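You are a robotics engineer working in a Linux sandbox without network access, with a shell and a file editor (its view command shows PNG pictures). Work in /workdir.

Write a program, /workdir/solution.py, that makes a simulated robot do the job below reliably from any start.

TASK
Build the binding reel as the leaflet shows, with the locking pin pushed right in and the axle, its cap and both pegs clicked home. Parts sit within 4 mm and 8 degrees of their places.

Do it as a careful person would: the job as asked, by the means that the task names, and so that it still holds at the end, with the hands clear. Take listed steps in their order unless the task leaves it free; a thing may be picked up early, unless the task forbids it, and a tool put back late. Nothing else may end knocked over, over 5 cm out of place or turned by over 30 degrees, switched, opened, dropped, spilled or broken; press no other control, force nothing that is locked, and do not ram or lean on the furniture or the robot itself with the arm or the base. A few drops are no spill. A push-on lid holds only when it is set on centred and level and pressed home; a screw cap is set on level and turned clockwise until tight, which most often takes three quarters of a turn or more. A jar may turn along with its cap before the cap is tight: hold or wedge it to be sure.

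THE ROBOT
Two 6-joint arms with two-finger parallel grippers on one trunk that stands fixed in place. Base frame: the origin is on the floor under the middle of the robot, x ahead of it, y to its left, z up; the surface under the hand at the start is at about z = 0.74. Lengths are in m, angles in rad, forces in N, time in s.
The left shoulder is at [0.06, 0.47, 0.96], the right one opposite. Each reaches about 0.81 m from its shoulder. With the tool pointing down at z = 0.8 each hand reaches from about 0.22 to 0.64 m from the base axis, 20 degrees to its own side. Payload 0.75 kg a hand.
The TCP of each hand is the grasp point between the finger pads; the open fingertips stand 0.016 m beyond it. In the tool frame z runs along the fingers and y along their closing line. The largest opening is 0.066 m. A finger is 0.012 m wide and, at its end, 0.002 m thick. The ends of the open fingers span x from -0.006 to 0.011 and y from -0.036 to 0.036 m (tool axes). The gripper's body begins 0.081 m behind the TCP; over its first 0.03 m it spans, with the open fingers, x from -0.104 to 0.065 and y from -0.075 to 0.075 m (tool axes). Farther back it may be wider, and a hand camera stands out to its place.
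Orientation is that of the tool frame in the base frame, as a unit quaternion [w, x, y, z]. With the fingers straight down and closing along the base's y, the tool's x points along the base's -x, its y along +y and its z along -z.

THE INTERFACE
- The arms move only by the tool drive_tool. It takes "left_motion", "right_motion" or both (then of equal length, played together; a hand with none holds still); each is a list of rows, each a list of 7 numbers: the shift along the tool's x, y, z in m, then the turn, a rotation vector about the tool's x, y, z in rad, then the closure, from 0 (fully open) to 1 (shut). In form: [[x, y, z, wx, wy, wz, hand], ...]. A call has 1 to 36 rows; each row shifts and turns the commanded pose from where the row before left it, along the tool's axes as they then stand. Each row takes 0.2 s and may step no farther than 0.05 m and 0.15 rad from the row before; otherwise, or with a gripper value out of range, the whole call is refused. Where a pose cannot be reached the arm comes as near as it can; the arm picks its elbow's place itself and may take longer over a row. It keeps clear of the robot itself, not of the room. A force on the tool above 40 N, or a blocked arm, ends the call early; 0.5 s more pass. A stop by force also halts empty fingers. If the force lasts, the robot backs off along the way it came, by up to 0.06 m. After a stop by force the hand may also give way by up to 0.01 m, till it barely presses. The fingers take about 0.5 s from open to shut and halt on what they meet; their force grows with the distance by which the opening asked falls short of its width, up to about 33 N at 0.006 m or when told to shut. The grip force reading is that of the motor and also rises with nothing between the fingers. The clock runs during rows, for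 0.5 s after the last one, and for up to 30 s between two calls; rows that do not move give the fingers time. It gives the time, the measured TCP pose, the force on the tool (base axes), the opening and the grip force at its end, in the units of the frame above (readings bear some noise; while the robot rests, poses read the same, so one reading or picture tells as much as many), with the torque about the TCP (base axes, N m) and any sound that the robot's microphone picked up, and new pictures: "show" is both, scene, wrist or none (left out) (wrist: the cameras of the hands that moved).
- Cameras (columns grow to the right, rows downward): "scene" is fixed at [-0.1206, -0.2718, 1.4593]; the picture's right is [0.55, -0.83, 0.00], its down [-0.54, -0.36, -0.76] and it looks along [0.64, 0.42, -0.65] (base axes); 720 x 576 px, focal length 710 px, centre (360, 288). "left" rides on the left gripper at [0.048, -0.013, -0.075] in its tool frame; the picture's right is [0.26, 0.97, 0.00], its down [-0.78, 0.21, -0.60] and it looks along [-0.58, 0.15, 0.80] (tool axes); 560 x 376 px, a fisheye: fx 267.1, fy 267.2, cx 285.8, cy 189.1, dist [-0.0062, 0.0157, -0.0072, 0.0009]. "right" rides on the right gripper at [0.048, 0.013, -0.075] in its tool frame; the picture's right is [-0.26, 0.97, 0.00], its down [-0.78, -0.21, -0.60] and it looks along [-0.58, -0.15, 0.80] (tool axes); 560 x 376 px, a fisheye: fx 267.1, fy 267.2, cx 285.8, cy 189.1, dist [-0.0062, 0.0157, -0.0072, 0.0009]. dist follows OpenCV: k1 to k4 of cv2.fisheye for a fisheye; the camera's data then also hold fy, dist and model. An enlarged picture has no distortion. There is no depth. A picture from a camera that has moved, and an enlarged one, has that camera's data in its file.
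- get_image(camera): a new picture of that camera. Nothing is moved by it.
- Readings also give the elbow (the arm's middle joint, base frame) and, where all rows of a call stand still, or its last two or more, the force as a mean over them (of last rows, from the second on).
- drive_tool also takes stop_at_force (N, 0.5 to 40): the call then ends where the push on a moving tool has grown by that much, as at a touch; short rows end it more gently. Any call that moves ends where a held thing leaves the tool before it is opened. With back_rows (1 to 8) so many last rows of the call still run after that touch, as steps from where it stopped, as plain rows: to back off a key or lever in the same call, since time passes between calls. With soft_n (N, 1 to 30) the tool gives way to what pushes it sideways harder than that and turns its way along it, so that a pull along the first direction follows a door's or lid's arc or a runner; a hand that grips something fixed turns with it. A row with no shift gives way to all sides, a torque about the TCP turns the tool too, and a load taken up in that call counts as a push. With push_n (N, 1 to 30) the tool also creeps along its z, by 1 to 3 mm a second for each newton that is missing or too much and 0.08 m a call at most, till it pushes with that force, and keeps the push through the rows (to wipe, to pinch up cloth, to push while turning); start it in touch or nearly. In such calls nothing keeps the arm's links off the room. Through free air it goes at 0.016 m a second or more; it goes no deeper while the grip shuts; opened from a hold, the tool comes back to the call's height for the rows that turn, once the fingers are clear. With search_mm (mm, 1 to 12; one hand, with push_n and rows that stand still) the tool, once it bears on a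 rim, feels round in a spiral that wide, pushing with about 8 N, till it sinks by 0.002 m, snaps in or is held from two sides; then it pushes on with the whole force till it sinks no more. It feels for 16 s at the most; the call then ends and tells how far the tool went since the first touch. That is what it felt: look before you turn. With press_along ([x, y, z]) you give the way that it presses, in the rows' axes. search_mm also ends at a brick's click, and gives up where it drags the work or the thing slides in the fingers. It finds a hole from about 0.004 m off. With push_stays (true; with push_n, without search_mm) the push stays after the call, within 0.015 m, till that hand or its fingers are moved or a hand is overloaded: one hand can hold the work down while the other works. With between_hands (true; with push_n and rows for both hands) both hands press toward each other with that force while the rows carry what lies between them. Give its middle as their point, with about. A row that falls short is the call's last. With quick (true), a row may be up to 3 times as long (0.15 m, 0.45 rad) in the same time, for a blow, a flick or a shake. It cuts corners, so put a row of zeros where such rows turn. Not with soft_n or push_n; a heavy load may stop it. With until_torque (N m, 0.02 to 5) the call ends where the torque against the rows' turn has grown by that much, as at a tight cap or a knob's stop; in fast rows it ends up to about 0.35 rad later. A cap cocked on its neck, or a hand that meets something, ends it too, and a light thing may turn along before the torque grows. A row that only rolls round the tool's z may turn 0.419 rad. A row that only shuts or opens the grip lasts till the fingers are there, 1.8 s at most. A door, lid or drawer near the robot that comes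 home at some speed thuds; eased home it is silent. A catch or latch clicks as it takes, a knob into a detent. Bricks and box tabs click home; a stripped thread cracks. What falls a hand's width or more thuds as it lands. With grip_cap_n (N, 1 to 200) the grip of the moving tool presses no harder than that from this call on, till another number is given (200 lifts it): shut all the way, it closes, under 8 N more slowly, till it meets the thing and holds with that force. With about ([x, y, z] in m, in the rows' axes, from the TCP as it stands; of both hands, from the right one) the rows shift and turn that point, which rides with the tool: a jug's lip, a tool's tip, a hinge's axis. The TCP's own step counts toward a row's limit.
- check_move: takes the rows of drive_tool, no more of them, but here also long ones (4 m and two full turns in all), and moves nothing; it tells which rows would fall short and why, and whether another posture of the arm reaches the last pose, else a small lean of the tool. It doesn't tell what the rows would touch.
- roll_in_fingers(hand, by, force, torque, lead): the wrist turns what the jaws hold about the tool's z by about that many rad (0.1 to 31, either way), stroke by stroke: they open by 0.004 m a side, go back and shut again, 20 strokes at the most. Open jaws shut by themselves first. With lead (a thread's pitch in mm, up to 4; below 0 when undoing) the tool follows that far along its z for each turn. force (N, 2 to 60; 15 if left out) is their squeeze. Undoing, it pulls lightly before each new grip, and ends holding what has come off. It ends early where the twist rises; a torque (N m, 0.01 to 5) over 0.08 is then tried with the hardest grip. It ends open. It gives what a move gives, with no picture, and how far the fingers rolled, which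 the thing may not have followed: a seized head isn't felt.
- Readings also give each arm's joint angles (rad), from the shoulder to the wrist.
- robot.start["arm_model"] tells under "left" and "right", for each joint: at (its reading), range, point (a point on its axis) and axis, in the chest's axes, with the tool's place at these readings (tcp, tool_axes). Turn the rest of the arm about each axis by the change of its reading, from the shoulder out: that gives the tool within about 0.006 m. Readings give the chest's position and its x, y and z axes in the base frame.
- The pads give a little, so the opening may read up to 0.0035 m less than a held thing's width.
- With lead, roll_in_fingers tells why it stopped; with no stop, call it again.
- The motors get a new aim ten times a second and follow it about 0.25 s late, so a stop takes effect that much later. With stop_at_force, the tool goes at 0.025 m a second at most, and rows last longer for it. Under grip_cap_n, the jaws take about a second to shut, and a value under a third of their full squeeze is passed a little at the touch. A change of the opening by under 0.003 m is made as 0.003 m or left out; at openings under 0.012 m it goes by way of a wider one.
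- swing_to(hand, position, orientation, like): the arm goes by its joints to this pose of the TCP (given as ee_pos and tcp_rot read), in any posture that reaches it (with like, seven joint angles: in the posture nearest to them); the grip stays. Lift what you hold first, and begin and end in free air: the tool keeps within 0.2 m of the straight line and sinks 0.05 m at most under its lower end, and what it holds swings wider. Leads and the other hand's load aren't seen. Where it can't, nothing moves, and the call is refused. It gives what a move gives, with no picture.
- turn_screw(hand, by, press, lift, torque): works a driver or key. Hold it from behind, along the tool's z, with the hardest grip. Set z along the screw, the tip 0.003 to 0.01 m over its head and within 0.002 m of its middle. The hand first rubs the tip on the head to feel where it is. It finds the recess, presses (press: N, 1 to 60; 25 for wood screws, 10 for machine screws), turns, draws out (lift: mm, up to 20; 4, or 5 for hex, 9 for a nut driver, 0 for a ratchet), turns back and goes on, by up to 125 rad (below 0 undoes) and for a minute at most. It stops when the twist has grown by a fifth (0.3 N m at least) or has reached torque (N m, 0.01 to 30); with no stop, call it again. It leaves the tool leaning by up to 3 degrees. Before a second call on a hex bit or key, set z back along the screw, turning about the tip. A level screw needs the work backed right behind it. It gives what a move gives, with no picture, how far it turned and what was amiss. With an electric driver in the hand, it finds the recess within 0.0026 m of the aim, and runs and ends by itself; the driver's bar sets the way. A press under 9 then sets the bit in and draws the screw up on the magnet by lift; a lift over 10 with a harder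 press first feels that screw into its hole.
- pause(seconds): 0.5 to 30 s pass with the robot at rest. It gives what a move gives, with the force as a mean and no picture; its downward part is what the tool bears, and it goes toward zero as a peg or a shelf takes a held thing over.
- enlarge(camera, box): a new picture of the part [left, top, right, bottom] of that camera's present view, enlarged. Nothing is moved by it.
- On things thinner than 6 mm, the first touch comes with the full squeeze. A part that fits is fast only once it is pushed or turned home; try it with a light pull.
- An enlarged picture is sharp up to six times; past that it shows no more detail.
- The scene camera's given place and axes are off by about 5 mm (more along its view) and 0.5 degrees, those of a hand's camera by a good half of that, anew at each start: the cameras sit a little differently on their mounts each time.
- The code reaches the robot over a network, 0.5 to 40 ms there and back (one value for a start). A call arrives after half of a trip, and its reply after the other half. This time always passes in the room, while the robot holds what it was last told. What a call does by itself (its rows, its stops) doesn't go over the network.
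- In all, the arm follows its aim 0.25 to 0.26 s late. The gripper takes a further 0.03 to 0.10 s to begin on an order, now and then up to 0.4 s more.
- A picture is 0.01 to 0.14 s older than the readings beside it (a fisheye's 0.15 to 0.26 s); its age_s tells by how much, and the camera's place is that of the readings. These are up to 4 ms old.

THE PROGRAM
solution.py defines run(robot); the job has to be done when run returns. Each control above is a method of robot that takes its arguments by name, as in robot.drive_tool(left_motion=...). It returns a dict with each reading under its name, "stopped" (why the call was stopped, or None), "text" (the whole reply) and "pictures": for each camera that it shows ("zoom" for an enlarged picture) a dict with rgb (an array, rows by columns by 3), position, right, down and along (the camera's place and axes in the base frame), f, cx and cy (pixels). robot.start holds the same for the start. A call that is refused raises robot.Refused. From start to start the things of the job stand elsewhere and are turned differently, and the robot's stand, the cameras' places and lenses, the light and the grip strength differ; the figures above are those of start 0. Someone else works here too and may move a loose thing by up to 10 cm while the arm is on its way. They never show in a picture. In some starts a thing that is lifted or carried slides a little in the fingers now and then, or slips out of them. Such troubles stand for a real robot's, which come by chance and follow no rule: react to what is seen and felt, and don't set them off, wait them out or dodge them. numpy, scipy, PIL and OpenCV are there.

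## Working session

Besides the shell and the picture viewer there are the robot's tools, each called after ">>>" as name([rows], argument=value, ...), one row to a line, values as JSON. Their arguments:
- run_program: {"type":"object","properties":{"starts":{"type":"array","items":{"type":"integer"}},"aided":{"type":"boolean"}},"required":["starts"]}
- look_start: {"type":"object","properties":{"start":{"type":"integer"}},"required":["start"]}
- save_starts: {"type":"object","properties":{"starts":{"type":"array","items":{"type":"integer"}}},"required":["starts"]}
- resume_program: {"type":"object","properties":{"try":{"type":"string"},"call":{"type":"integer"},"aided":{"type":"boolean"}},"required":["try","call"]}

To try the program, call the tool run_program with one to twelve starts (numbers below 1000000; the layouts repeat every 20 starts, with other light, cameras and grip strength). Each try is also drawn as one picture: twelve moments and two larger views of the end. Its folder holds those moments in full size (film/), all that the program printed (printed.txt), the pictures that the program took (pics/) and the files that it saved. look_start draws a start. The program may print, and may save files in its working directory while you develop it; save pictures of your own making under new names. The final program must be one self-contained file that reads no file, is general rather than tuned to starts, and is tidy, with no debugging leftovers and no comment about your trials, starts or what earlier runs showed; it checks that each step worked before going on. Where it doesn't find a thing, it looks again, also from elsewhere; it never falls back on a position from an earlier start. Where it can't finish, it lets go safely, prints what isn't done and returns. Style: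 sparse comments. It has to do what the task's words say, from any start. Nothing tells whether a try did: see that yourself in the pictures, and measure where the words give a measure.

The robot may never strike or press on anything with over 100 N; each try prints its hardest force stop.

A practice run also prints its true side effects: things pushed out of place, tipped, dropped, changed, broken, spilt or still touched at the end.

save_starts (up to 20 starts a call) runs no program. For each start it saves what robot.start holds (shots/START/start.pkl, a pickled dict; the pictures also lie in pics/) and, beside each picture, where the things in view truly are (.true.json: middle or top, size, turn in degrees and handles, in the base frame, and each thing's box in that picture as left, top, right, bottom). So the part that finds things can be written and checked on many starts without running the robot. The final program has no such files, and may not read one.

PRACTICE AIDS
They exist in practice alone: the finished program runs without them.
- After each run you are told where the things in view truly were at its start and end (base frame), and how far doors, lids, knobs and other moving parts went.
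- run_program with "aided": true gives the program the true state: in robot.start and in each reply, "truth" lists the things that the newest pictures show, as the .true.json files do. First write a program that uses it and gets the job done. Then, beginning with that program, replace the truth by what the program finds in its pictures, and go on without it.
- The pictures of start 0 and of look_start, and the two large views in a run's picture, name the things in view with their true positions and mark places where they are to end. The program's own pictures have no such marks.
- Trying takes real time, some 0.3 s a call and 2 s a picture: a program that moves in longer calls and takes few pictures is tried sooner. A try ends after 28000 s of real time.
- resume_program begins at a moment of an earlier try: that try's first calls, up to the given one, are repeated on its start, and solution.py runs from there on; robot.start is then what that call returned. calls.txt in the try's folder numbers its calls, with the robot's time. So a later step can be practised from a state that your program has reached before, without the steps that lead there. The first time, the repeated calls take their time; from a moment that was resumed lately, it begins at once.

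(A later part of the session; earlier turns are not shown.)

>>> run_program(starts=[400,401,402,403,404,405,406,407,408,409,410,411], aided=false)

```text
start 400: the program ran to its end; ended at 1554 s after 1050 calls; force stops 0; side effects: none; picture: runs/049_start400/film.png
truly, at the start (base frame, m): reel base middle [0.465, 0.23, 0.766], turned -24.0 degrees; reel post middle [0.579, 0.61, 0.808], turned -96.0 degrees; locking pin middle [0.432, 0.616, 0.757], turned -90.0 degrees; spacer middle [0.421, -0.079, 0.761], turned -161.0 degrees; plain disc middle [0.565, -0.047, 0.803], turned -164.0 degrees; binding roll middle [0.567, -0.114, 0.786], turned -161.0 degrees; crank disc middle [0.569, -0.195, 0.803], turned 92.0 degrees; guide bar middle [0.524, 0.49, 0.754], turned -90.0 degrees; reel axle middle [0.449, 0.513, 0.765], turned -91.0 degrees; axle cap middle [0.423, -0.161, 0.762], turned 95.0 degrees; guide peg middle [0.594, 0.52, 0.776], turned -90.0 degrees; guide peg middle [0.594, 0.46, 0.776], turned -90.0 degrees; green parts tray middle [0.492, -0.13, 0.755], turned -89.0 degrees
truly, at the end (base frame, m): reel base middle [0.466, 0.12, 0.766], turned 171.0 degrees; reel post middle [0.541, 0.086, 0.822], turned -9.0 degrees; locking pin middle [0.543, 0.095, 0.778], turned 172.0 degrees; plain disc middle [0.502, 0.092, 0.86], turned 81.0 degrees; binding roll middle [0.482, 0.095, 0.86], turned 81.0 degrees; crank disc middle [0.449, 0.101, 0.859], turned 80.0 degrees; guide bar middle [0.501, 0.177, 0.798], turned 171.0 degrees; axle cap middle [0.448, 0.101, 0.86], turned 78.0 degrees; guide peg middle [0.527, 0.173, 0.778], turned -138.0 degrees; guide peg middle [0.475, 0.181, 0.778], turned -123.0 degrees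; red parts tray middle [0.491, 0.54, 0.754], turned -90.0 degrees

start 401: the program ran to its end; ended at 1501 s after 1026 calls; force stops 0; side effects: none; picture: runs/049_start401/film.png
truly, at the start (base frame, m): reel base middle [0.451, 0.174, 0.766], turned 27.0 degrees; reel post middle [0.538, 0.56, 0.808], turned -99.0 degrees; locking pin middle [0.392, 0.573, 0.757], turned -93.0 degrees; spacer middle [0.383, -0.095, 0.761], turned -170.0 degrees; plain disc middle [0.53, -0.084, 0.803], turned -173.0 degrees; binding roll middle [0.522, -0.151, 0.786], turned -170.0 degrees; crank disc middle [0.512, -0.231, 0.803], turned 83.0 degrees; guide bar middle [0.468, 0.491, 0.754], turned -17.0 degrees; reel axle middle [0.403, 0.469, 0.765], turned -94.0 degrees; axle cap middle [0.373, -0.177, 0.762], turned 86.0 degrees; guide peg middle [0.548, 0.469, 0.776], turned -93.0 degrees; guide peg middle [0.545, 0.409, 0.776], turned -93.0 degrees; green parts tray middle [0.446, -0.155, 0.755], turned -97.0 degrees
truly, at the end (base frame, m): reel base middle [0.423, 0.109, 0.766], turned 172.0 degrees; reel post middle [0.498, 0.076, 0.822], turned -9.0 degrees; locking pin middle [0.5, 0.085, 0.778], turned 172.0 degrees; plain disc middle [0.459, 0.082, 0.86], turned 81.0 degrees; binding roll middle [0.439, 0.085, 0.86], turned 81.0 degrees; crank disc middle [0.406, 0.09, 0.859], turned 81.0 degrees; guide bar middle [0.457, 0.166, 0.798], turned -8.0 degrees; axle cap middle [0.405, 0.09, 0.86], turned 78.0 degrees; guide peg middle [0.482, 0.163, 0.778], turned -120.0 degrees; guide peg middle [0.431, 0.171, 0.778], turned 121.0 degrees; red parts tray middle [0.449, 0.494, 0.754], turned -93.0 degrees
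Trying again: the right hand lost its load.

start 402: the program ran to its end; ended at 1083 s after 752 calls; force stops 0; side effects: none; picture: runs/049_start402/film.png
truly, at the start (base frame, m): reel base middle [0.41, 0.207, 0.766], turned 170.0 degrees; reel post middle [0.545, 0.542, 0.808], turned -111.0 degrees; locking pin middle [0.405, 0.586, 0.757], turned -106.0 degrees; spacer middle [0.359, -0.112, 0.761], turned -153.0 degrees; plain disc middle [0.497, -0.059, 0.803], turned -156.0 degrees; binding roll middle [0.508, -0.125, 0.786], turned -153.0 degrees; crank disc middle [0.522, -0.205, 0.803], turned 100.0 degrees; guide bar middle [0.442, 0.477, 0.754], turned -109.0 degrees; reel axle middle [0.394, 0.482, 0.765], turned -106.0 degrees; axle cap middle [0.373, -0.192, 0.762], turned 103.0 degrees; guide peg middle [0.535, 0.451, 0.776], turned -106.0 degrees; guide peg middle [0.519, 0.393, 0.776], turned -106.0 degrees; green parts tray middle [0.437, -0.151, 0.755], turned -80.0 degrees
truly, at the end (base frame, m): reel base middle [0.408, 0.111, 0.766], turned 171.0 degrees; reel post middle [0.483, 0.078, 0.822], turned -9.0 degrees; locking pin middle [0.485, 0.087, 0.778], turned 172.0 degrees; plain disc middle [0.444, 0.084, 0.86], turned 82.0 degrees; binding roll middle [0.424, 0.087, 0.86], turned 81.0 degrees; crank disc middle [0.391, 0.092, 0.859], turned 81.0 degrees; guide bar middle [0.442, 0.169, 0.798], turned 172.0 degrees; axle cap middle [0.39, 0.092, 0.86], turned 79.0 degrees; guide peg middle [0.468, 0.165, 0.778], turned 98.0 degrees; guide peg middle [0.416, 0.173, 0.778], turned 92.0 degrees; red parts tray middle [0.443, 0.497, 0.754], turned -106.0 degrees

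start 403: the program ran to its end; ended at 1247 s after 875 calls; force stops 0; side effects: none; picture: runs/049_start403/film.png
truly, at the start (base frame, m): reel base middle [0.545, 0.229, 0.766], turned 104.0 degrees; reel post middle [0.577, 0.607, 0.808], turned -101.0 degrees; locking pin middle [0.431, 0.625, 0.757], turned -95.0 degrees; spacer middle [0.412, -0.056, 0.761], turned -163.0 degrees; plain disc middle [0.557, -0.028, 0.803], turned -166.0 degrees; binding roll middle [0.557, -0.095, 0.786], turned -163.0 degrees; crank disc middle [0.556, -0.176, 0.803], turned 90.0 degrees; guide bar middle [0.511, 0.492, 0.754], turned -95.0 degrees; reel axle middle [0.439, 0.521, 0.765], turned -96.0 degrees; axle cap middle [0.411, -0.138, 0.762], turned 93.0 degrees; guide peg middle [0.584, 0.516, 0.776], turned -95.0 degrees; guide peg middle [0.578, 0.456, 0.776], turned -95.0 degrees; green parts tray middle [0.482, -0.108, 0.755], turned -90.0 degrees
truly, at the end (base frame, m): reel base middle [0.457, 0.121, 0.766], turned 175.0 degrees; reel post middle [0.533, 0.092, 0.822], turned -5.0 degrees; locking pin middle [0.535, 0.102, 0.778], turned 175.0 degrees; spacer middle [0.506, 0.095, 0.861], turned 82.0 degrees; plain disc middle [0.494, 0.096, 0.861], turned 85.0 degrees; binding roll middle [0.474, 0.098, 0.86], turned 85.0 degrees; crank disc middle [0.441, 0.1, 0.859], turned 83.0 degrees; guide bar middle [0.487, 0.181, 0.798], turned -6.0 degrees; axle cap middle [0.44, 0.101, 0.86], turned 82.0 degrees; guide peg middle [0.512, 0.179, 0.778], turned -136.0 degrees; guide peg middle [0.461, 0.183, 0.778], turned 132.0 degrees; red parts tray middle [0.484, 0.545, 0.754], turned -95.0 degrees

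start 404: the program ran to its end; ended at 1382 s after 960 calls; force stops 0; side effects: none; picture: runs/049_start404/film.png
truly, at the start (base frame, m): reel base middle [0.451, 0.225, 0.766], turned -58.0 degrees; reel post middle [0.579, 0.61, 0.808], turned -96.0 degrees; locking pin middle [0.432, 0.615, 0.757], turned -90.0 degrees; spacer middle [0.415, -0.053, 0.761], turned -162.0 degrees; plain disc middle [0.559, -0.021, 0.803], turned -165.0 degrees; binding roll middle [0.56, -0.088, 0.786], turned -162.0 degrees; crank disc middle [0.562, -0.169, 0.803], turned 91.0 degrees; guide bar middle [0.524, 0.49, 0.754], turned -90.0 degrees; reel axle middle [0.449, 0.512, 0.765], turned -91.0 degrees; axle cap middle [0.416, -0.135, 0.762], turned 94.0 degrees; guide peg middle [0.594, 0.52, 0.776], turned -90.0 degrees; guide peg middle [0.594, 0.46, 0.776], turned -90.0 degrees; green parts tray middle [0.486, -0.104, 0.755], turned -89.0 degrees
truly, at the end (base frame, m): reel base middle [0.453, 0.151, 0.766], turned 176.0 degrees; reel post middle [0.53, 0.124, 0.822], turned -4.0 degrees; locking pin middle [0.531, 0.133, 0.778], turned 177.0 degrees; spacer middle [0.502, 0.125, 0.861], turned 86.0 degrees; plain disc middle [0.49, 0.126, 0.86], turned 87.0 degrees; binding roll middle [0.47, 0.127, 0.86], turned 87.0 degrees; crank disc middle [0.437, 0.13, 0.859], turned 86.0 degrees; guide bar middle [0.482, 0.21, 0.798], turned -4.0 degrees; reel axle middle [0.481, 0.127, 0.861], turned -91.0 degrees; axle cap middle [0.436, 0.13, 0.86], turned 85.0 degrees; guide peg middle [0.507, 0.209, 0.778], turned -135.0 degrees; guide peg middle [0.455, 0.212, 0.778], turned -115.0 degrees; red parts tray middle [0.493, 0.54,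 0.754], turned -90.0 degrees
Trying again: the left hand lost its load.

start 405: the program ran to its end; ended at 1573 s after 1093 calls; force stops 1, the hardest at 40 N; side effects: none; picture: runs/049_start405/film.png
truly, at the start (base frame, m): reel base middle [0.507, 0.109, 0.766], turned 45.0 degrees; reel post middle [0.581, 0.513, 0.808], turned -99.0 degrees; locking pin middle [0.434, 0.527, 0.757], turned -93.0 degrees; spacer middle [0.424, -0.138, 0.761], turned -163.0 degrees; plain disc middle [0.569, -0.109, 0.803], turned -166.0 degrees; binding roll middle [0.569, -0.176, 0.786], turned -163.0 degrees; crank disc middle [0.569, -0.257, 0.803], turned 90.0 degrees; guide bar middle [0.513, 0.421, 0.754], turned -129.0 degrees; reel axle middle [0.445, 0.423, 0.765], turned -94.0 degrees; axle cap middle [0.424, -0.22, 0.762], turned 93.0 degrees; guide peg middle [0.59, 0.422, 0.776], turned -93.0 degrees; guide peg middle [0.587, 0.362, 0.776], turned -93.0 degrees; green parts tray middle [0.494, -0.19, 0.755], turned -90.0 degrees
truly, at the end (base frame, m): reel base middle [0.465, 0.119, 0.766], turned 175.0 degrees; reel post middle [0.542, 0.091, 0.822], turned -5.0 degrees; locking pin middle [0.544, 0.1, 0.778], turned 176.0 degrees; plain disc middle [0.504, 0.094, 0.861], turned 86.0 degrees; binding roll middle [0.484, 0.095, 0.86], turned 85.0 degrees; crank disc middle [0.451, 0.098, 0.859], turned 85.0 degrees; guide bar middle [0.494, 0.178, 0.798], turned 176.0 degrees; axle cap middle [0.449, 0.098, 0.86], turned 83.0 degrees; guide peg middle [0.52, 0.176, 0.778], turned -108.0 degrees; guide peg middle [0.469, 0.18, 0.778], turned 153.0 degrees; red parts tray middle [0.49, 0.449, 0.754], turned -94.0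 degrees

start 406: the program ran to its end; ended at 1175 s after 825 calls; force stops 0; side effects: none; picture: runs/049_start406/film.png
truly, at the start (base frame, m): reel base middle [0.478, 0.187, 0.766], turned 119.0 degrees; reel post middle [0.529, 0.56, 0.808], turned -95.0 degrees; locking pin middle [0.382, 0.565, 0.757], turned -90.0 degrees; spacer middle [0.368, -0.096, 0.761], turned -158.0 degrees; plain disc middle [0.51, -0.056, 0.803], turned -161.0 degrees; binding roll middle [0.515, -0.123, 0.786], turned -158.0 degrees; crank disc middle [0.521, -0.204, 0.803], turned 95.0 degrees; guide bar middle [0.441, 0.494, 0.754], turned -104.0 degrees; reel axle middle [0.399, 0.462, 0.765], turned -91.0 degrees; axle cap middle [0.374, -0.178, 0.762], turned 98.0 degrees; guide peg middle [0.544, 0.47, 0.776], turned -90.0 degrees; guide peg middle [0.544, 0.41, 0.776], turned -90.0 degrees; green parts tray middle [0.442, -0.143, 0.755], turned -86.0 degrees
truly, at the end (base frame, m): reel base middle [0.413, 0.107, 0.766], turned 170.0 degrees; reel post middle [0.487, 0.071, 0.822], turned -10.0 degrees; locking pin middle [0.489, 0.08, 0.778], turned 169.0 degrees; plain disc middle [0.449, 0.078, 0.861], turned 78.0 degrees; crank disc middle [0.396, 0.088, 0.859], turned 76.0 degrees; guide bar middle [0.449, 0.163, 0.798], turned 170.0 degrees; axle cap middle [0.394, 0.088, 0.86], turned 77.0 degrees; guide peg middle [0.474, 0.158, 0.778], turned -121.0 degrees; guide peg middle [0.423, 0.168, 0.778], turned 120.0 degrees; red parts tray middle [0.443, 0.49, 0.754], turned -90.0 degrees

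start 407: the program ran to its end; ended at 1747 s after 1221 calls; force stops 0; side effects: none; picture: runs/049_start407/film.png
truly, at the start (base frame, m): reel base middle [0.533, 0.214, 0.766], turned -110.0 degrees; reel post middle [0.58, 0.611, 0.808], turned -101.0 degrees; locking pin middle [0.434, 0.629, 0.757], turned -95.0 degrees; spacer middle [0.414, -0.083, 0.761], turned -162.0 degrees; plain disc middle [0.558, -0.052, 0.803], turned -165.0 degrees; binding roll middle [0.559, -0.119, 0.786], turned -162.0 degrees; crank disc middle [0.56, -0.2, 0.803], turned 91.0 degrees; guide bar middle [0.51, 0.552, 0.754], turned -86.0 degrees; reel axle middle [0.442, 0.525, 0.765], turned -96.0 degrees; axle cap middle [0.415, -0.165, 0.762], turned 94.0 degrees; guide peg middle [0.587, 0.52, 0.776], turned -95.0 degrees; guide peg middle [0.581, 0.46, 0.776], turned -95.0 degrees; green parts tray middle [0.484, -0.134, 0.755], turned -89.0 degrees
truly, at the end (base frame, m): reel base middle [0.457, 0.125, 0.766], turned 172.0 degrees; reel post middle [0.533, 0.092, 0.822], turned -7.0 degrees; locking pin middle [0.534, 0.102, 0.778], turned 173.0 degrees; plain disc middle [0.494, 0.098, 0.861], turned 81.0 degrees; binding roll middle [0.474, 0.1, 0.86], turned 81.0 degrees; crank disc middle [0.441, 0.105, 0.859], turned 79.0 degrees; guide bar middle [0.489, 0.182, 0.798], turned -7.0 degrees; axle cap middle [0.439, 0.105, 0.86], turned 81.0 degrees; guide peg middle [0.515, 0.179, 0.778], turned -131.0 degrees; guide peg middle [0.463, 0.186, 0.778], turned -127.0 degrees; red parts tray middle [0.487, 0.549, 0.754], turned -96.0 degrees
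Trying again: the first peg won't go in.

start 408: the program ran to its end; ended at 1411 s after 968 calls; force stops 0; side effects: none; picture: runs/049_start408/film.png
truly, at the start (base frame, m): reel base middle [0.428, 0.116, 0.766], turned 142.0 degrees; reel post middle [0.524, 0.511, 0.808], turned -98.0 degrees; locking pin middle [0.377, 0.521, 0.757], turned -92.0 degrees; spacer middle [0.374, -0.138, 0.761], turned -163.0 degrees; plain disc middle [0.519, -0.109, 0.803], turned -166.0 degrees; binding roll middle [0.519, -0.176, 0.786], turned -163.0 degrees; crank disc middle [0.519, -0.257, 0.803], turned 90.0 degrees; guide bar middle [0.475, 0.457, 0.754], turned 20.0 degrees; reel axle middle [0.391, 0.417, 0.765], turned -93.0 degrees; axle cap middle [0.374, -0.22, 0.762], turned 93.0 degrees; guide peg middle [0.536, 0.42, 0.776], turned -92.0 degrees; guide peg middle [0.534, 0.36, 0.776], turned -92.0 degrees; green parts tray middle [0.444, -0.19, 0.755], turned -90.0 degrees; binding reel leaflet middle [0.76, 0.099, 0.873], turned -76.0 degrees; red parts tray middle [0.436, 0.444, 0.754], turned -92.0 degrees
truly, at the end (base frame, m): reel base middle [0.406, 0.104, 0.766], turned 179.0 degrees; reel post middle [0.484, 0.08, 0.822], turned -2.0 degrees; locking pin middle [0.485, 0.089, 0.778], turned 179.0 degrees; spacer middle [0.458, 0.081, 0.861], turned 85.0 degrees; plain disc middle [0.446, 0.081, 0.861], turned 88.0 degrees; binding roll middle [0.426, 0.082, 0.86], turned 88.0 degrees; crank disc middle [0.393, 0.083, 0.859], turned 85.0 degrees; guide bar middle [0.432, 0.164, 0.798], turned -1.0 degrees; reel axle middle [0.435, 0.081, 0.861], turned -88.0 degrees; axle cap middle [0.39, 0.083, 0.86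], turned 86.0 degrees; guide peg middle [0.458, 0.165, 0.778], turned 106.0 degrees; guide peg middle [0.406, 0.166, 0.778], turned 124.0 degrees; red parts tray middle [0.434, 0.444, 0.754], turned -92.0 degrees

start 409: the program ran to its end; ended at 1209 s after 830 calls; force stops 1, the hardest at 40 N; side effects: none; picture: runs/049_start409/film.png
truly, at the start (base frame, m): reel base middle [0.434, 0.262, 0.766], turned -86.0 degrees; reel post middle [0.529, 0.66, 0.808], turned -96.0 degrees; locking pin middle [0.382, 0.665, 0.757], turned -90.0 degrees; spacer middle [0.372, 0.011, 0.761], turned -164.0 degrees; plain disc middle [0.517, 0.038, 0.803], turned -167.0 degrees; binding roll middle [0.516, -0.029, 0.786], turned -164.0 degrees; crank disc middle [0.515, -0.11, 0.803], turned 89.0 degrees; guide bar middle [0.474, 0.588, 0.754], turned -99.0 degrees; reel axle middle [0.399, 0.562, 0.765], turned -91.0 degrees; axle cap middle [0.37, -0.071, 0.762], turned 92.0 degrees; guide peg middle [0.544, 0.57, 0.776], turned -90.0 degrees; guide peg middle [0.544, 0.51, 0.776], turned -90.0 degrees; green parts tray middle [0.441, -0.042, 0.755], turned -91.0 degrees
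truly, at the end (base frame, m): reel base middle [0.391, 0.203, 0.766], turned -177.0 degrees; reel post middle [0.471, 0.186, 0.822], turned 3.0 degrees; locking pin middle [0.471, 0.195, 0.778], turned -176.0 degrees; plain disc middle [0.431, 0.183, 0.861], turned 91.0 degrees; binding roll middle [0.411, 0.182, 0.86], turned 94.0 degrees; crank disc middle [0.378, 0.18, 0.859], turned 93.0 degrees; guide bar middle [0.413, 0.265, 0.798], turned -177.0 degrees; axle cap middle [0.377, 0.18, 0.86], turned 92.0 degrees; guide peg middle [0.438, 0.267, 0.778], turned 96.0 degrees; guide peg middle [0.386, 0.264, 0.778], turned 127.0 degrees; red parts tray middle [0.443, 0.59, 0.754], turned -90.0 degrees

start 410: the program ran to its end; ended at 1123 s after 546 calls; force stops 1, the hardest at 40 N; side effects: none; picture: runs/049_start410/film.png
truly, at the start (base frame, m): reel base middle [0.426, 0.271, 0.766], turned -59.0 degrees; reel post middle [0.479, 0.66, 0.808], turned -96.0 degrees; locking pin middle [0.332, 0.665, 0.757], turned -90.0 degrees; spacer middle [0.32, 0.009, 0.761], turned -165.0 degrees; plain disc middle [0.466, 0.032, 0.803], turned -168.0 degrees; binding roll middle [0.463, -0.035, 0.786], turned -165.0 degrees; crank disc middle [0.459, -0.116, 0.803], turned 88.0 degrees; guide bar middle [0.407, 0.606, 0.754], turned -95.0 degrees; reel axle middle [0.349, 0.562, 0.765], turned -91.0 degrees; axle cap middle [0.316, -0.072, 0.762], turned 91.0 degrees; guide peg middle [0.494, 0.57, 0.776], turned -90.0 degrees; guide peg middle [0.494, 0.51, 0.776], turned -90.0 degrees; green parts tray middle [0.387, -0.046, 0.755], turned -93.0 degrees; binding reel leaflet middle [0.7, 0.281, 0.873], turned -89.0 degrees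; red parts tray middle [0.394, 0.59, 0.754], turned -90.0 degrees
truly, at the end (base frame, m): reel base middle [0.293, 0.299, 0.766], turned -104.0 degrees; reel post middle [0.479, 0.66, 0.808], turned -96.0 degrees; locking pin middle [0.332, 0.665, 0.757], turned -90.0 degrees; spacer middle [0.32, 0.009, 0.761], turned -165.0 degrees; plain disc middle [0.466, 0.032, 0.803], turned -168.0 degrees; binding roll middle [0.463, -0.035, 0.786], turned -165.0 degrees; crank disc middle [0.459, -0.116, 0.803], turned 88.0 degrees; guide bar middle [0.407, 0.606, 0.754], turned -95.0 degrees; reel axle middle [0.349, 0.562, 0.765], turned -91.0 degrees; axle cap middle [0.316, -0.072, 0.762], turned 91.0 degrees; guide peg middle [0.494, 0.57, 0.776], turned -90.0 degrees; guide peg middle [0.494, 0.51, 0.776], turned -90.0 degrees; red parts tray middle [0.394, 0.59, 0.754], turned -90.0 degrees
Giving up: the base won't go where both hands reach it. Not in place: post, pin, axle, spacer, plain disc, roll, crank disc, cap, first peg, second peg, bar.

start 411: the program ran to its end; ended at 1184 s after 819 calls; force stops 0; side effects: none; picture: runs/049_start411/film.png
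truly, at the start (base frame, m): reel base middle [0.456, 0.289, 0.766], turned -78.0 degrees; reel post middle [0.529, 0.66, 0.808], turned -96.0 degrees; locking pin middle [0.382, 0.665, 0.757], turned -90.0 degrees; spacer middle [0.366, -0.025, 0.761], turned -171.0 degrees; plain disc middle [0.514, -0.016, 0.803], turned -173.0 degrees; binding roll middle [0.505, -0.082, 0.786], turned -171.0 degrees; crank disc middle [0.494, -0.162, 0.803], turned 83.0 degrees; guide bar middle [0.464, 0.584, 0.754], turned -84.0 degrees; reel axle middle [0.399, 0.562, 0.765], turned -91.0 degrees; axle cap middle [0.355, -0.106, 0.762], turned 85.0 degrees; guide peg middle [0.544, 0.57, 0.776], turned -90.0 degrees; guide peg middle [0.544, 0.51, 0.776], turned -90.0 degrees; green parts tray middle [0.428, -0.086, 0.755], turned -98.0 degrees; binding reel leaflet middle [0.763, 0.275, 0.873], turned -79.0 degrees; red parts tray middle [0.444, 0.59, 0.754], turned -90.0 degrees
truly, at the end (base frame, m): reel base middle [0.372, 0.178, 0.766], turned 179.0 degrees; reel post middle [0.451, 0.156, 0.822], turned -1.0 degrees; locking pin middle [0.452, 0.165, 0.778], turned 179.0 degrees; plain disc middle [0.411, 0.156, 0.86], turned 86.0 degrees; binding roll middle [0.391, 0.156, 0.86], turned 90.0 degrees; crank disc middle [0.358, 0.156, 0.859], turned 89.0 degrees; guide bar middle [0.398, 0.24, 0.798], turned 180.0 degrees; axle cap middle [0.357, 0.156, 0.86], turned 86.0 degrees; guide peg middle [0.423, 0.24, 0.778], turned -131.0 degrees; guide peg middle [0.371, 0.24, 0.778], turned 120.0 degrees; red parts tray middle [0.442, 0.59, 0.754], turned -90.0 degrees
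```

```bash
cd /workdir && cp solution.py tmp/final_049.py && cat tmp/fin.py && python3 tmp/fin.py 049; ls runs/049_start410 runs/049_start410/pics | head -30; cat src/slide.py
```

```text
exec(open('/workdir/tmp/lib.py').read())
TRUE = {"reel base": "base", "reel post": "post", "locking pin": "pin", "binding roll": "roll", "guide bar": "bar","reel axle": "axle", "axle cap": "cap", "guide peg": "peg"}
np.set_printoptions(precision=1)
for d in sorted(glob.glob(f'/workdir/runs/{sys.argv[1]}*')):
    L=pickle.load(open(d+'/log.pkl','rb'))
    last=[r for n,name,kw,r in L if r.get('truth') and any(t['name']=='reel base' for t in r['truth'])][-1]['truth']
    T={TRUE.get(t['name'],t['name']):t for t in last}
    B=flat(*T['base']['centre'][:2],TABLE,np.radians(T['base']['yaw']))
    print(d[-3:],*[f"{n[:5]} {((at(inv(B),T[n]['centre'])-at(PARTS[n].place,SHAPES[n].middle))*1000).round().astype(int)}t{T[n].get('tilt')}" for n in PARTS if n in T])
print(T['cap'])
runs/049_start410:
calls.txt
film
film.png
pics
printed.txt
solution.py

runs/049_start410/pics:
000_left.json
000_left.png
000_right.json
000_right.png
000_scene.json
000_scene.png
003_left.json
003_left.png
004_zoom.json
004_zoom.png
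007_right.json
007_right.png
008_zoom.json
008_zoom.png
014_scene.json
014_scene.png
018_right.json
018_right.png
020_right.json
020_right.png
024_scene.json


# On the table's plane, points and directions are complex numbers.
BASE_HALF, TRAY_HALF = 0.13 + 0.085j, 0.15 + 0.125j
BASE_DRAG, BASE_RADIUS = 9.0, 0.125
Shove = namedtuple("Shove", "point force length")
SHOVES = Shove(*map(np.array, zip(*[
    (k * point, k * inward * np.exp(1j * skew), length)
    for point, inward in [(x + 0.085j, -1j) for x in (-0.108, -0.055, 0, 0.055, 0.108)]
    + [(0.13 + y * 1j, -1) for y in (-0.062, 0, 0.062)]
    for k in (1, -1) for skew in (-0.4, -0.2, 0, 0.2, 0.4) for length in (0.014, 0.026, 0.042, 0.06)])))


def planar(T):
    return T[0, 3] + 1j * T[1, 3], yaw_of(T)


def spatial(c, z=0.0):
    return np.stack(np.broadcast_arrays(np.real(c), np.imag(c), z), -1)


def shoved(place, yaw, shove, part=1.0):
    """Where the base gets to when it is pushed at a point of its edge."""
    turn = (np.conj(shove.point) * shove.force).imag / BASE_RADIUS ** 2 * shove.length * part
    return place + shove.force * shove.length * part * np.exp(1j * (yaw + turn / 2)), yaw + turn


def base_clearance(world, place, yaw):
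    """How far the base there keeps from the trays, the leaflet and the table's front edge."""
    def corners(c, a, half):
        return [c + k * np.exp(1j * a) * h for k in (1, -1) for h in (half, np.conj(half))]

    def outside(points, c, a, half):
        local = [(p - c) * np.exp(-1j * a) for p in points]
        return [np.maximum(abs(p.real) - half.real, abs(p.imag) - half.imag) for p in local]

    trays, own = [planar(world.pose(name)) for name in OWNER], corners(place, yaw, BASE_HALF)
    gaps = [0.21 - abs((p - (trays[0][0] + trays[1][0]) / 2).real + 0.005) for p in own]
    for tray in trays:
        gaps += outside(own, *tray, TRAY_HALF) + outside(corners(*tray, TRAY_HALF), place, yaw, BASE_HALF)
    return np.min(gaps, 0)


def station_rating(rooms, B):
    """How easily the hands reach their work with the base at pose B."""
    return min(max(rooms[OWNER[PARTS[name].tray]].ease(B @ PARTS[name].place @ spun(spin) @ grasp.pose)[1]
                   for spin in spins for grasp in HOLDS[name].grasps[-2:])
               for name, spins in (("post", [0]), ("roll", [-1.2, 1.2]), ("cap", [-1.2, -0.9, 0.9, 1.2])))


def base_station(world):
    """Where the base has to stand for both hands to reach their work, with the axle toward the robot."""
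    rooms, options = {hand: Room(world, hand) for hand in SIDE}, []
    middle = np.mean([world.pose(name)[0, 3] for name in OWNER])
    for x in middle + np.arange(-0.06, 0.001, 0.015):
        for yaw in np.radians([160, 167, 174, 181]):
            for y in np.arange(0.07, 0.28, 0.01):
                free, B = base_clearance(world, x + 1j * y, yaw), flat(x, y, TABLE, yaw)
                if free > 0.02:
                    options.append((min(station_rating(rooms, B), 0.9) + min(free, 0.035) * 5 + 0.2 * yaw - 0.3 * (x + y), B))
    return best(options)[1]


def strain(hand, point, force):
    """Roughly, how far a shoulder gives way when its hand pushes there in that direction; from 1 on it is of no use."""
    arm = point - complex(*shoulder(hand)[:2])
    near = np.min([abs(arm - 0.216 * force * lean) for lean in (0.3, 0.3 + 0.5j, 0.3 - 0.5j, 0.5j, -0.5j)], 0)
    return abs(arm * (np.conj(arm) * force).imag) / 0.42 + (near > 0.57)


def first_shove(world, goal, allowed, depth=14, beam=300):
    """The number of the shove that begins the best way toward the goal, by a beam search; None if none is worth it."""
    def left(place, yaw):
        turn = np.maximum(abs(yaw - heading) - 0.07, 0)
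        return np.maximum(abs(place - target) - 0.012, 0) / (0.012 + 0.06 * np.minimum(turn, 0.3)) + turn / 0.05

    def effort(place, yaw):
        point, force = place + SHOVES.point * np.exp(1j * yaw), SHOVES.force * np.exp(1j * yaw)
        return np.minimum(*(strain(hand, point, force) for hand in SIDE)) + ((point - 0.03 * force).real > leaflet)

    place, yaw = map(np.atleast_1d, planar(world.pose("base")))
    (target, heading), leaflet = planar(goal), leaflet_foot(world) - 0.01
    heading, first, spent, visited = yaw[0] + wrap(heading - yaw[0]), None, np.zeros(1), []
    least, chosen = min(0.014, base_clearance(world, place, yaw)[0] - 0.002), (left(place, yaw)[0], None)
    for step in range(1, depth):
        if chosen[0] <= spent.min() + 0.4:
            break
        ends = [shoved(place[:, None], yaw[:, None], SHOVES, part) for part in (0, 0.5, 1)]
        hard = np.maximum(effort(*ends[0]), effort(*ends[2]))
        fine = np.all([hard < 1] + [base_clearance(world, *end) > least for end in ends[1:]], 0)
        row, column = np.nonzero(fine & (allowed | (step > 1)))
        place, yaw, first = ends[2][0][row, column], ends[2][1][row, column], column if step == 1 else first[row]
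        spent = spent[row] + 0.4 + 1.5 * hard[row, column] ** 4
        cells = np.round([place.real / 0.01, place.imag / 0.01, yaw / 0.05]).T @ (1, 1e3, 1e6)
        order = np.argsort(left(place, yaw) + spent)
        order = order[np.sort(np.unique(cells[order], return_index=True)[1])]
        order = order[~np.isin(cells[order], visited)][:beam]
        if not len(order):
            break
        place, yaw, first, spent, visited = place[order], yaw[order], first[order], spent[order], np.r_[visited, cells[order]]
        chosen = min(chosen, (left(place, yaw)[0] + spent[0], first[0]), key=lambda pair: pair[0])
    return chosen[1]


def track(place, yaw, shove, part):
    """The point that is pushed and the direction of the push, after that part of a shove."""
    place, yaw = shoved(place, yaw, shove, part)
    return place + np.exp(1j * yaw) * shove.point, np.exp(1j * yaw) * shove.force


def shove_pose(world, shove, hands):
    """The hand for a shove, and its pose as it meets the base: (score, (hand, pose))."""
    points, forces = track(*planar(world.pose("base")), shove, np.array([0, 0.5, 1]))
    ahead, options = spatial(forces[1]), []
    side, shifts = np.cross(Z, ahead), [spatial(-0.012 * forces[0], z) for z in (0, 0.05)] + [*spatial(points[1:] - points[0])]
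    for hand in hands:
        room, firm = Room(world, hand, 0, skip=("base", *ROBOT)), 1 - 0.6 * min(strain(hand, points, forces).max(), 1) ** 2
        for lean, sway, k in itertools.product((0.4, 0.2, 0.0), (-0.7, -0.35, 0, 0.35, 0.7), (1, -1)):
            tips = spatial(points[0], TABLE + 0.011) - ahead * (0.009 - 0.01 * lean)
            T = aim(tips, lean * ahead + sway * side - Z, k * side) @ pose(-TIP)
            score = room.rate([pose(shift) @ T for shift in shifts], 0.005)
            options.append((score * firm * (1 + lean - 0.3 * abs(sway)), (hand, T)))
    return best(options)


def plan_shove(world, goal, hands):
    """The next shove, its hand and its pose; None if the base can't be brought nearer to the goal."""
    allowed = np.ones(len(SHOVES.point), bool)
    while (i := first_shove(world, goal, allowed)) is not None:
        shove = Shove(*(column[i] for column in SHOVES))
        score, (hand, T) = shove_pose(world, shove, hands)
        if score > 0.13:
            return shove, hand, T
        allowed &= (SHOVES.point != shove.point) | (SHOVES.length < shove.length)Traceback (most recent call last):
  File "/workdir/tmp/fin.py", line 5, in <module>
    L=pickle.load(open(d+'/log.pkl','rb'))
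                  ~~~~^^^^^^^^^^^^^^^^^^^
FileNotFoundError: [Errno 2] No such file or directory: '/workdir/runs/049_start400/log.pkl'
```

View /workdir/runs/049_start410/film.png

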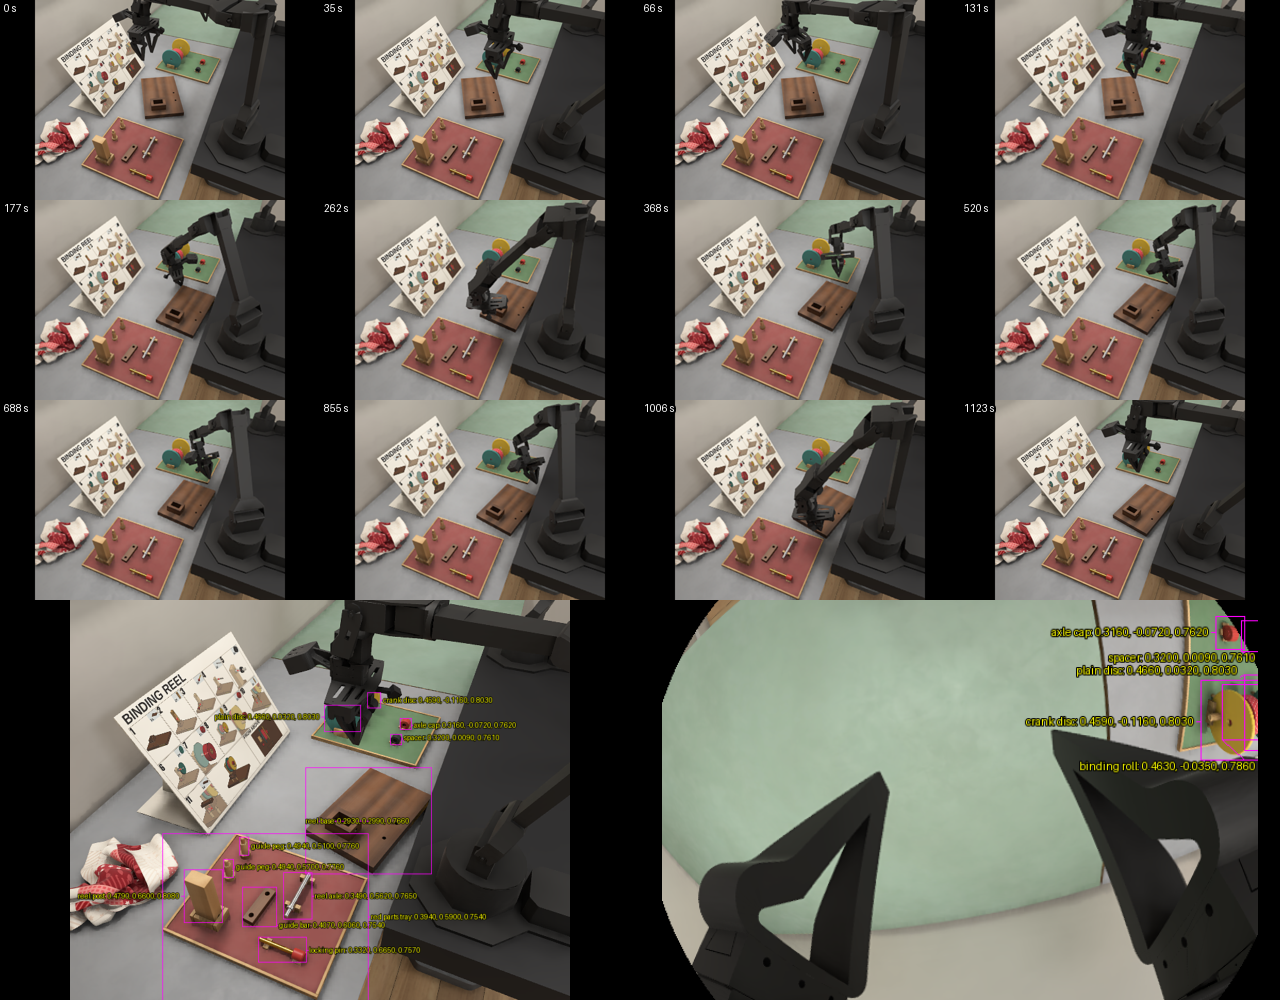

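View /workdir/runs/049_start406/film.png

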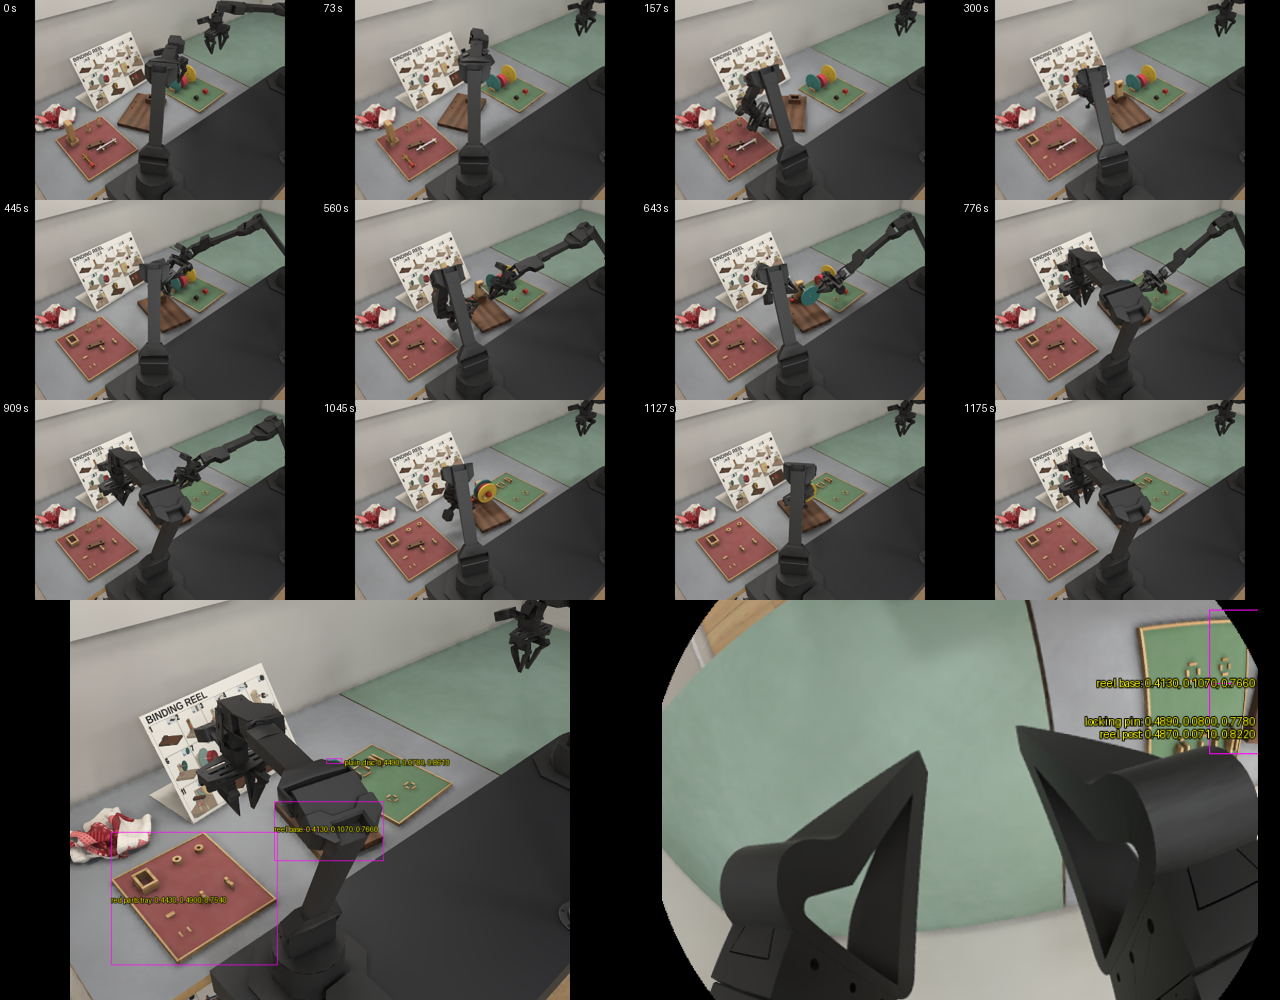

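```bash
cd /workdir && head -c 1500 runs/049_start410/calls.txt; echo; sed -n 100,150p runs/049_start410/calls.txt | cut -c1-200; grep -n -i "stop" runs/049_start4{05,09,10}/calls.txt | cut -c1-250 | head -20; ls runs | grep -E "start(10|30|50|70|90|110|130|150|170)$"; ls exp
```

```text
1 1.2 s drive_tool
2 2.2 s pause
3 2.3 s get_image
4 2.3 s enlarge
5 3.7 s drive_tool
6 4.7 s pause
7 4.7 s get_image
8 4.8 s enlarge
9 10.0 s drive_tool
10 15.0 s drive_tool
11 16.0 s pause
12 16.0 s get_image
13 25.4 s drive_tool
14 26.4 s pause
15 26.4 s get_image
16 27.4 s pause
17 27.5 s get_image
18 34.2 s drive_tool
19 35.2 s pause
20 35.2 s get_image
21 43.3 s drive_tool
22 44.3 s pause
23 44.3 s get_image
24 45.4 s pause
25 45.4 s get_image
26 51.4 s drive_tool
27 52.4 s pause
28 52.4 s get_image
29 59.6 s drive_tool
30 60.7 s pause
31 60.7 s get_image
32 61.8 s pause
33 61.8 s get_image
34 61.8 s enlarge
35 66.1 s pause
36 66.1 s get_image
37 71.3 s drive_tool
38 77.7 s drive_tool
39 78.7 s pause
40 78.7 s get_image
41 85.5 s drive_tool
42 94.1 s drive_tool
43 95.1 s pause
44 95.2 s get_image
45 103.0 s drive_tool
46 104.0 s pause
47 104.0 s get_image
48 121.7 s drive_tool
49 122.7 s pause
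50 122.7 s get_image
51 123.9 s pause
52 123.9 s get_image
53 123.9 s enlarge
54 131.3 s drive_tool
55 132.4 s pause
56 132.4 s get_image
57 136.8 s drive_tool
58 141.8 s drive_tool
59 142.8 s pause
60 142.8 s get_image
61 144.4 s drive_tool
62 145.3 s drive_tool
63 146.9 s drive_tool
64 148.3 s drive_tool
65 149.7 s drive_tool
66 150.8 s drive_tool
67 151.8 s drive_tool
68 154.1 s drive_tool
69 155.1 s pause
70 155.1 s get_image
71 159.6 s drive_tool
72 164.5 s drive_tool
73 165.5 s pause
74 165.5 s get_image
75 167.0 s drive_tool
76 168.1 s drive_tool
77 170.1 s drive_tool
78 17
100 206.0 s pause
101 206.0 s get_image
102 215.4 s drive_tool
103 220.2 s drive_tool
104 221.2 s pause
105 221.3 s get_image
106 222.8 s drive_tool
107 223.9 s drive_tool
108 225.2 s drive_tool
109 226.2 s drive_tool
110 228.6 s drive_tool
111 229.6 s pause
112 229.6 s get_image
113 237.5 s drive_tool
114 242.3 s drive_tool
115 243.3 s pause
116 243.3 s get_image
117 244.9 s drive_tool
118 246.0 s drive_tool
119 247.5 s drive_tool
120 248.4 s drive_tool
121 250.4 s drive_tool
122 251.4 s pause
123 251.4 s get_image
124 261.6 s drive_tool
125 266.4 s drive_tool
126 267.4 s pause
127 267.5 s get_image
128 269.0 s drive_tool
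129 270.1 s drive_tool
130 271.5 s drive_tool
131 272.4 s drive_tool
132 274.4 s drive_tool
133 275.4 s pause
134 275.4 s get_image
135 284.0 s drive_tool
136 288.8 s drive_tool
137 296.1 s drive_tool
138 297.1 s pause
139 297.1 s get_image
140 298.6 s drive_tool
141 299.7 s drive_tool
142 301.3 s drive_tool
143 302.4 s drive_tool
144 303.6 s drive_tool
145 304.5 s drive_tool
146 305.6 s drive_tool
147 308.0 s drive_tool
148 309.0 s pause
149 309.0 s get_image
150 311.9 s drive_tool
038_start30
040_start50
041_start70
044_start110
045_start130
047_start150
axle.py
bore.py
bore2.py
common.py
dev.py
e1.py
e2.py
e3.py
e4.py
e5.py
e6.py
e7.py
e8.py
e9.py
f1.py
f2.py
f3.py
g1.py
g2.py
g3.py
g4.py
g5.py
g6.py
h1.py
inject.py
pool_all.py
```

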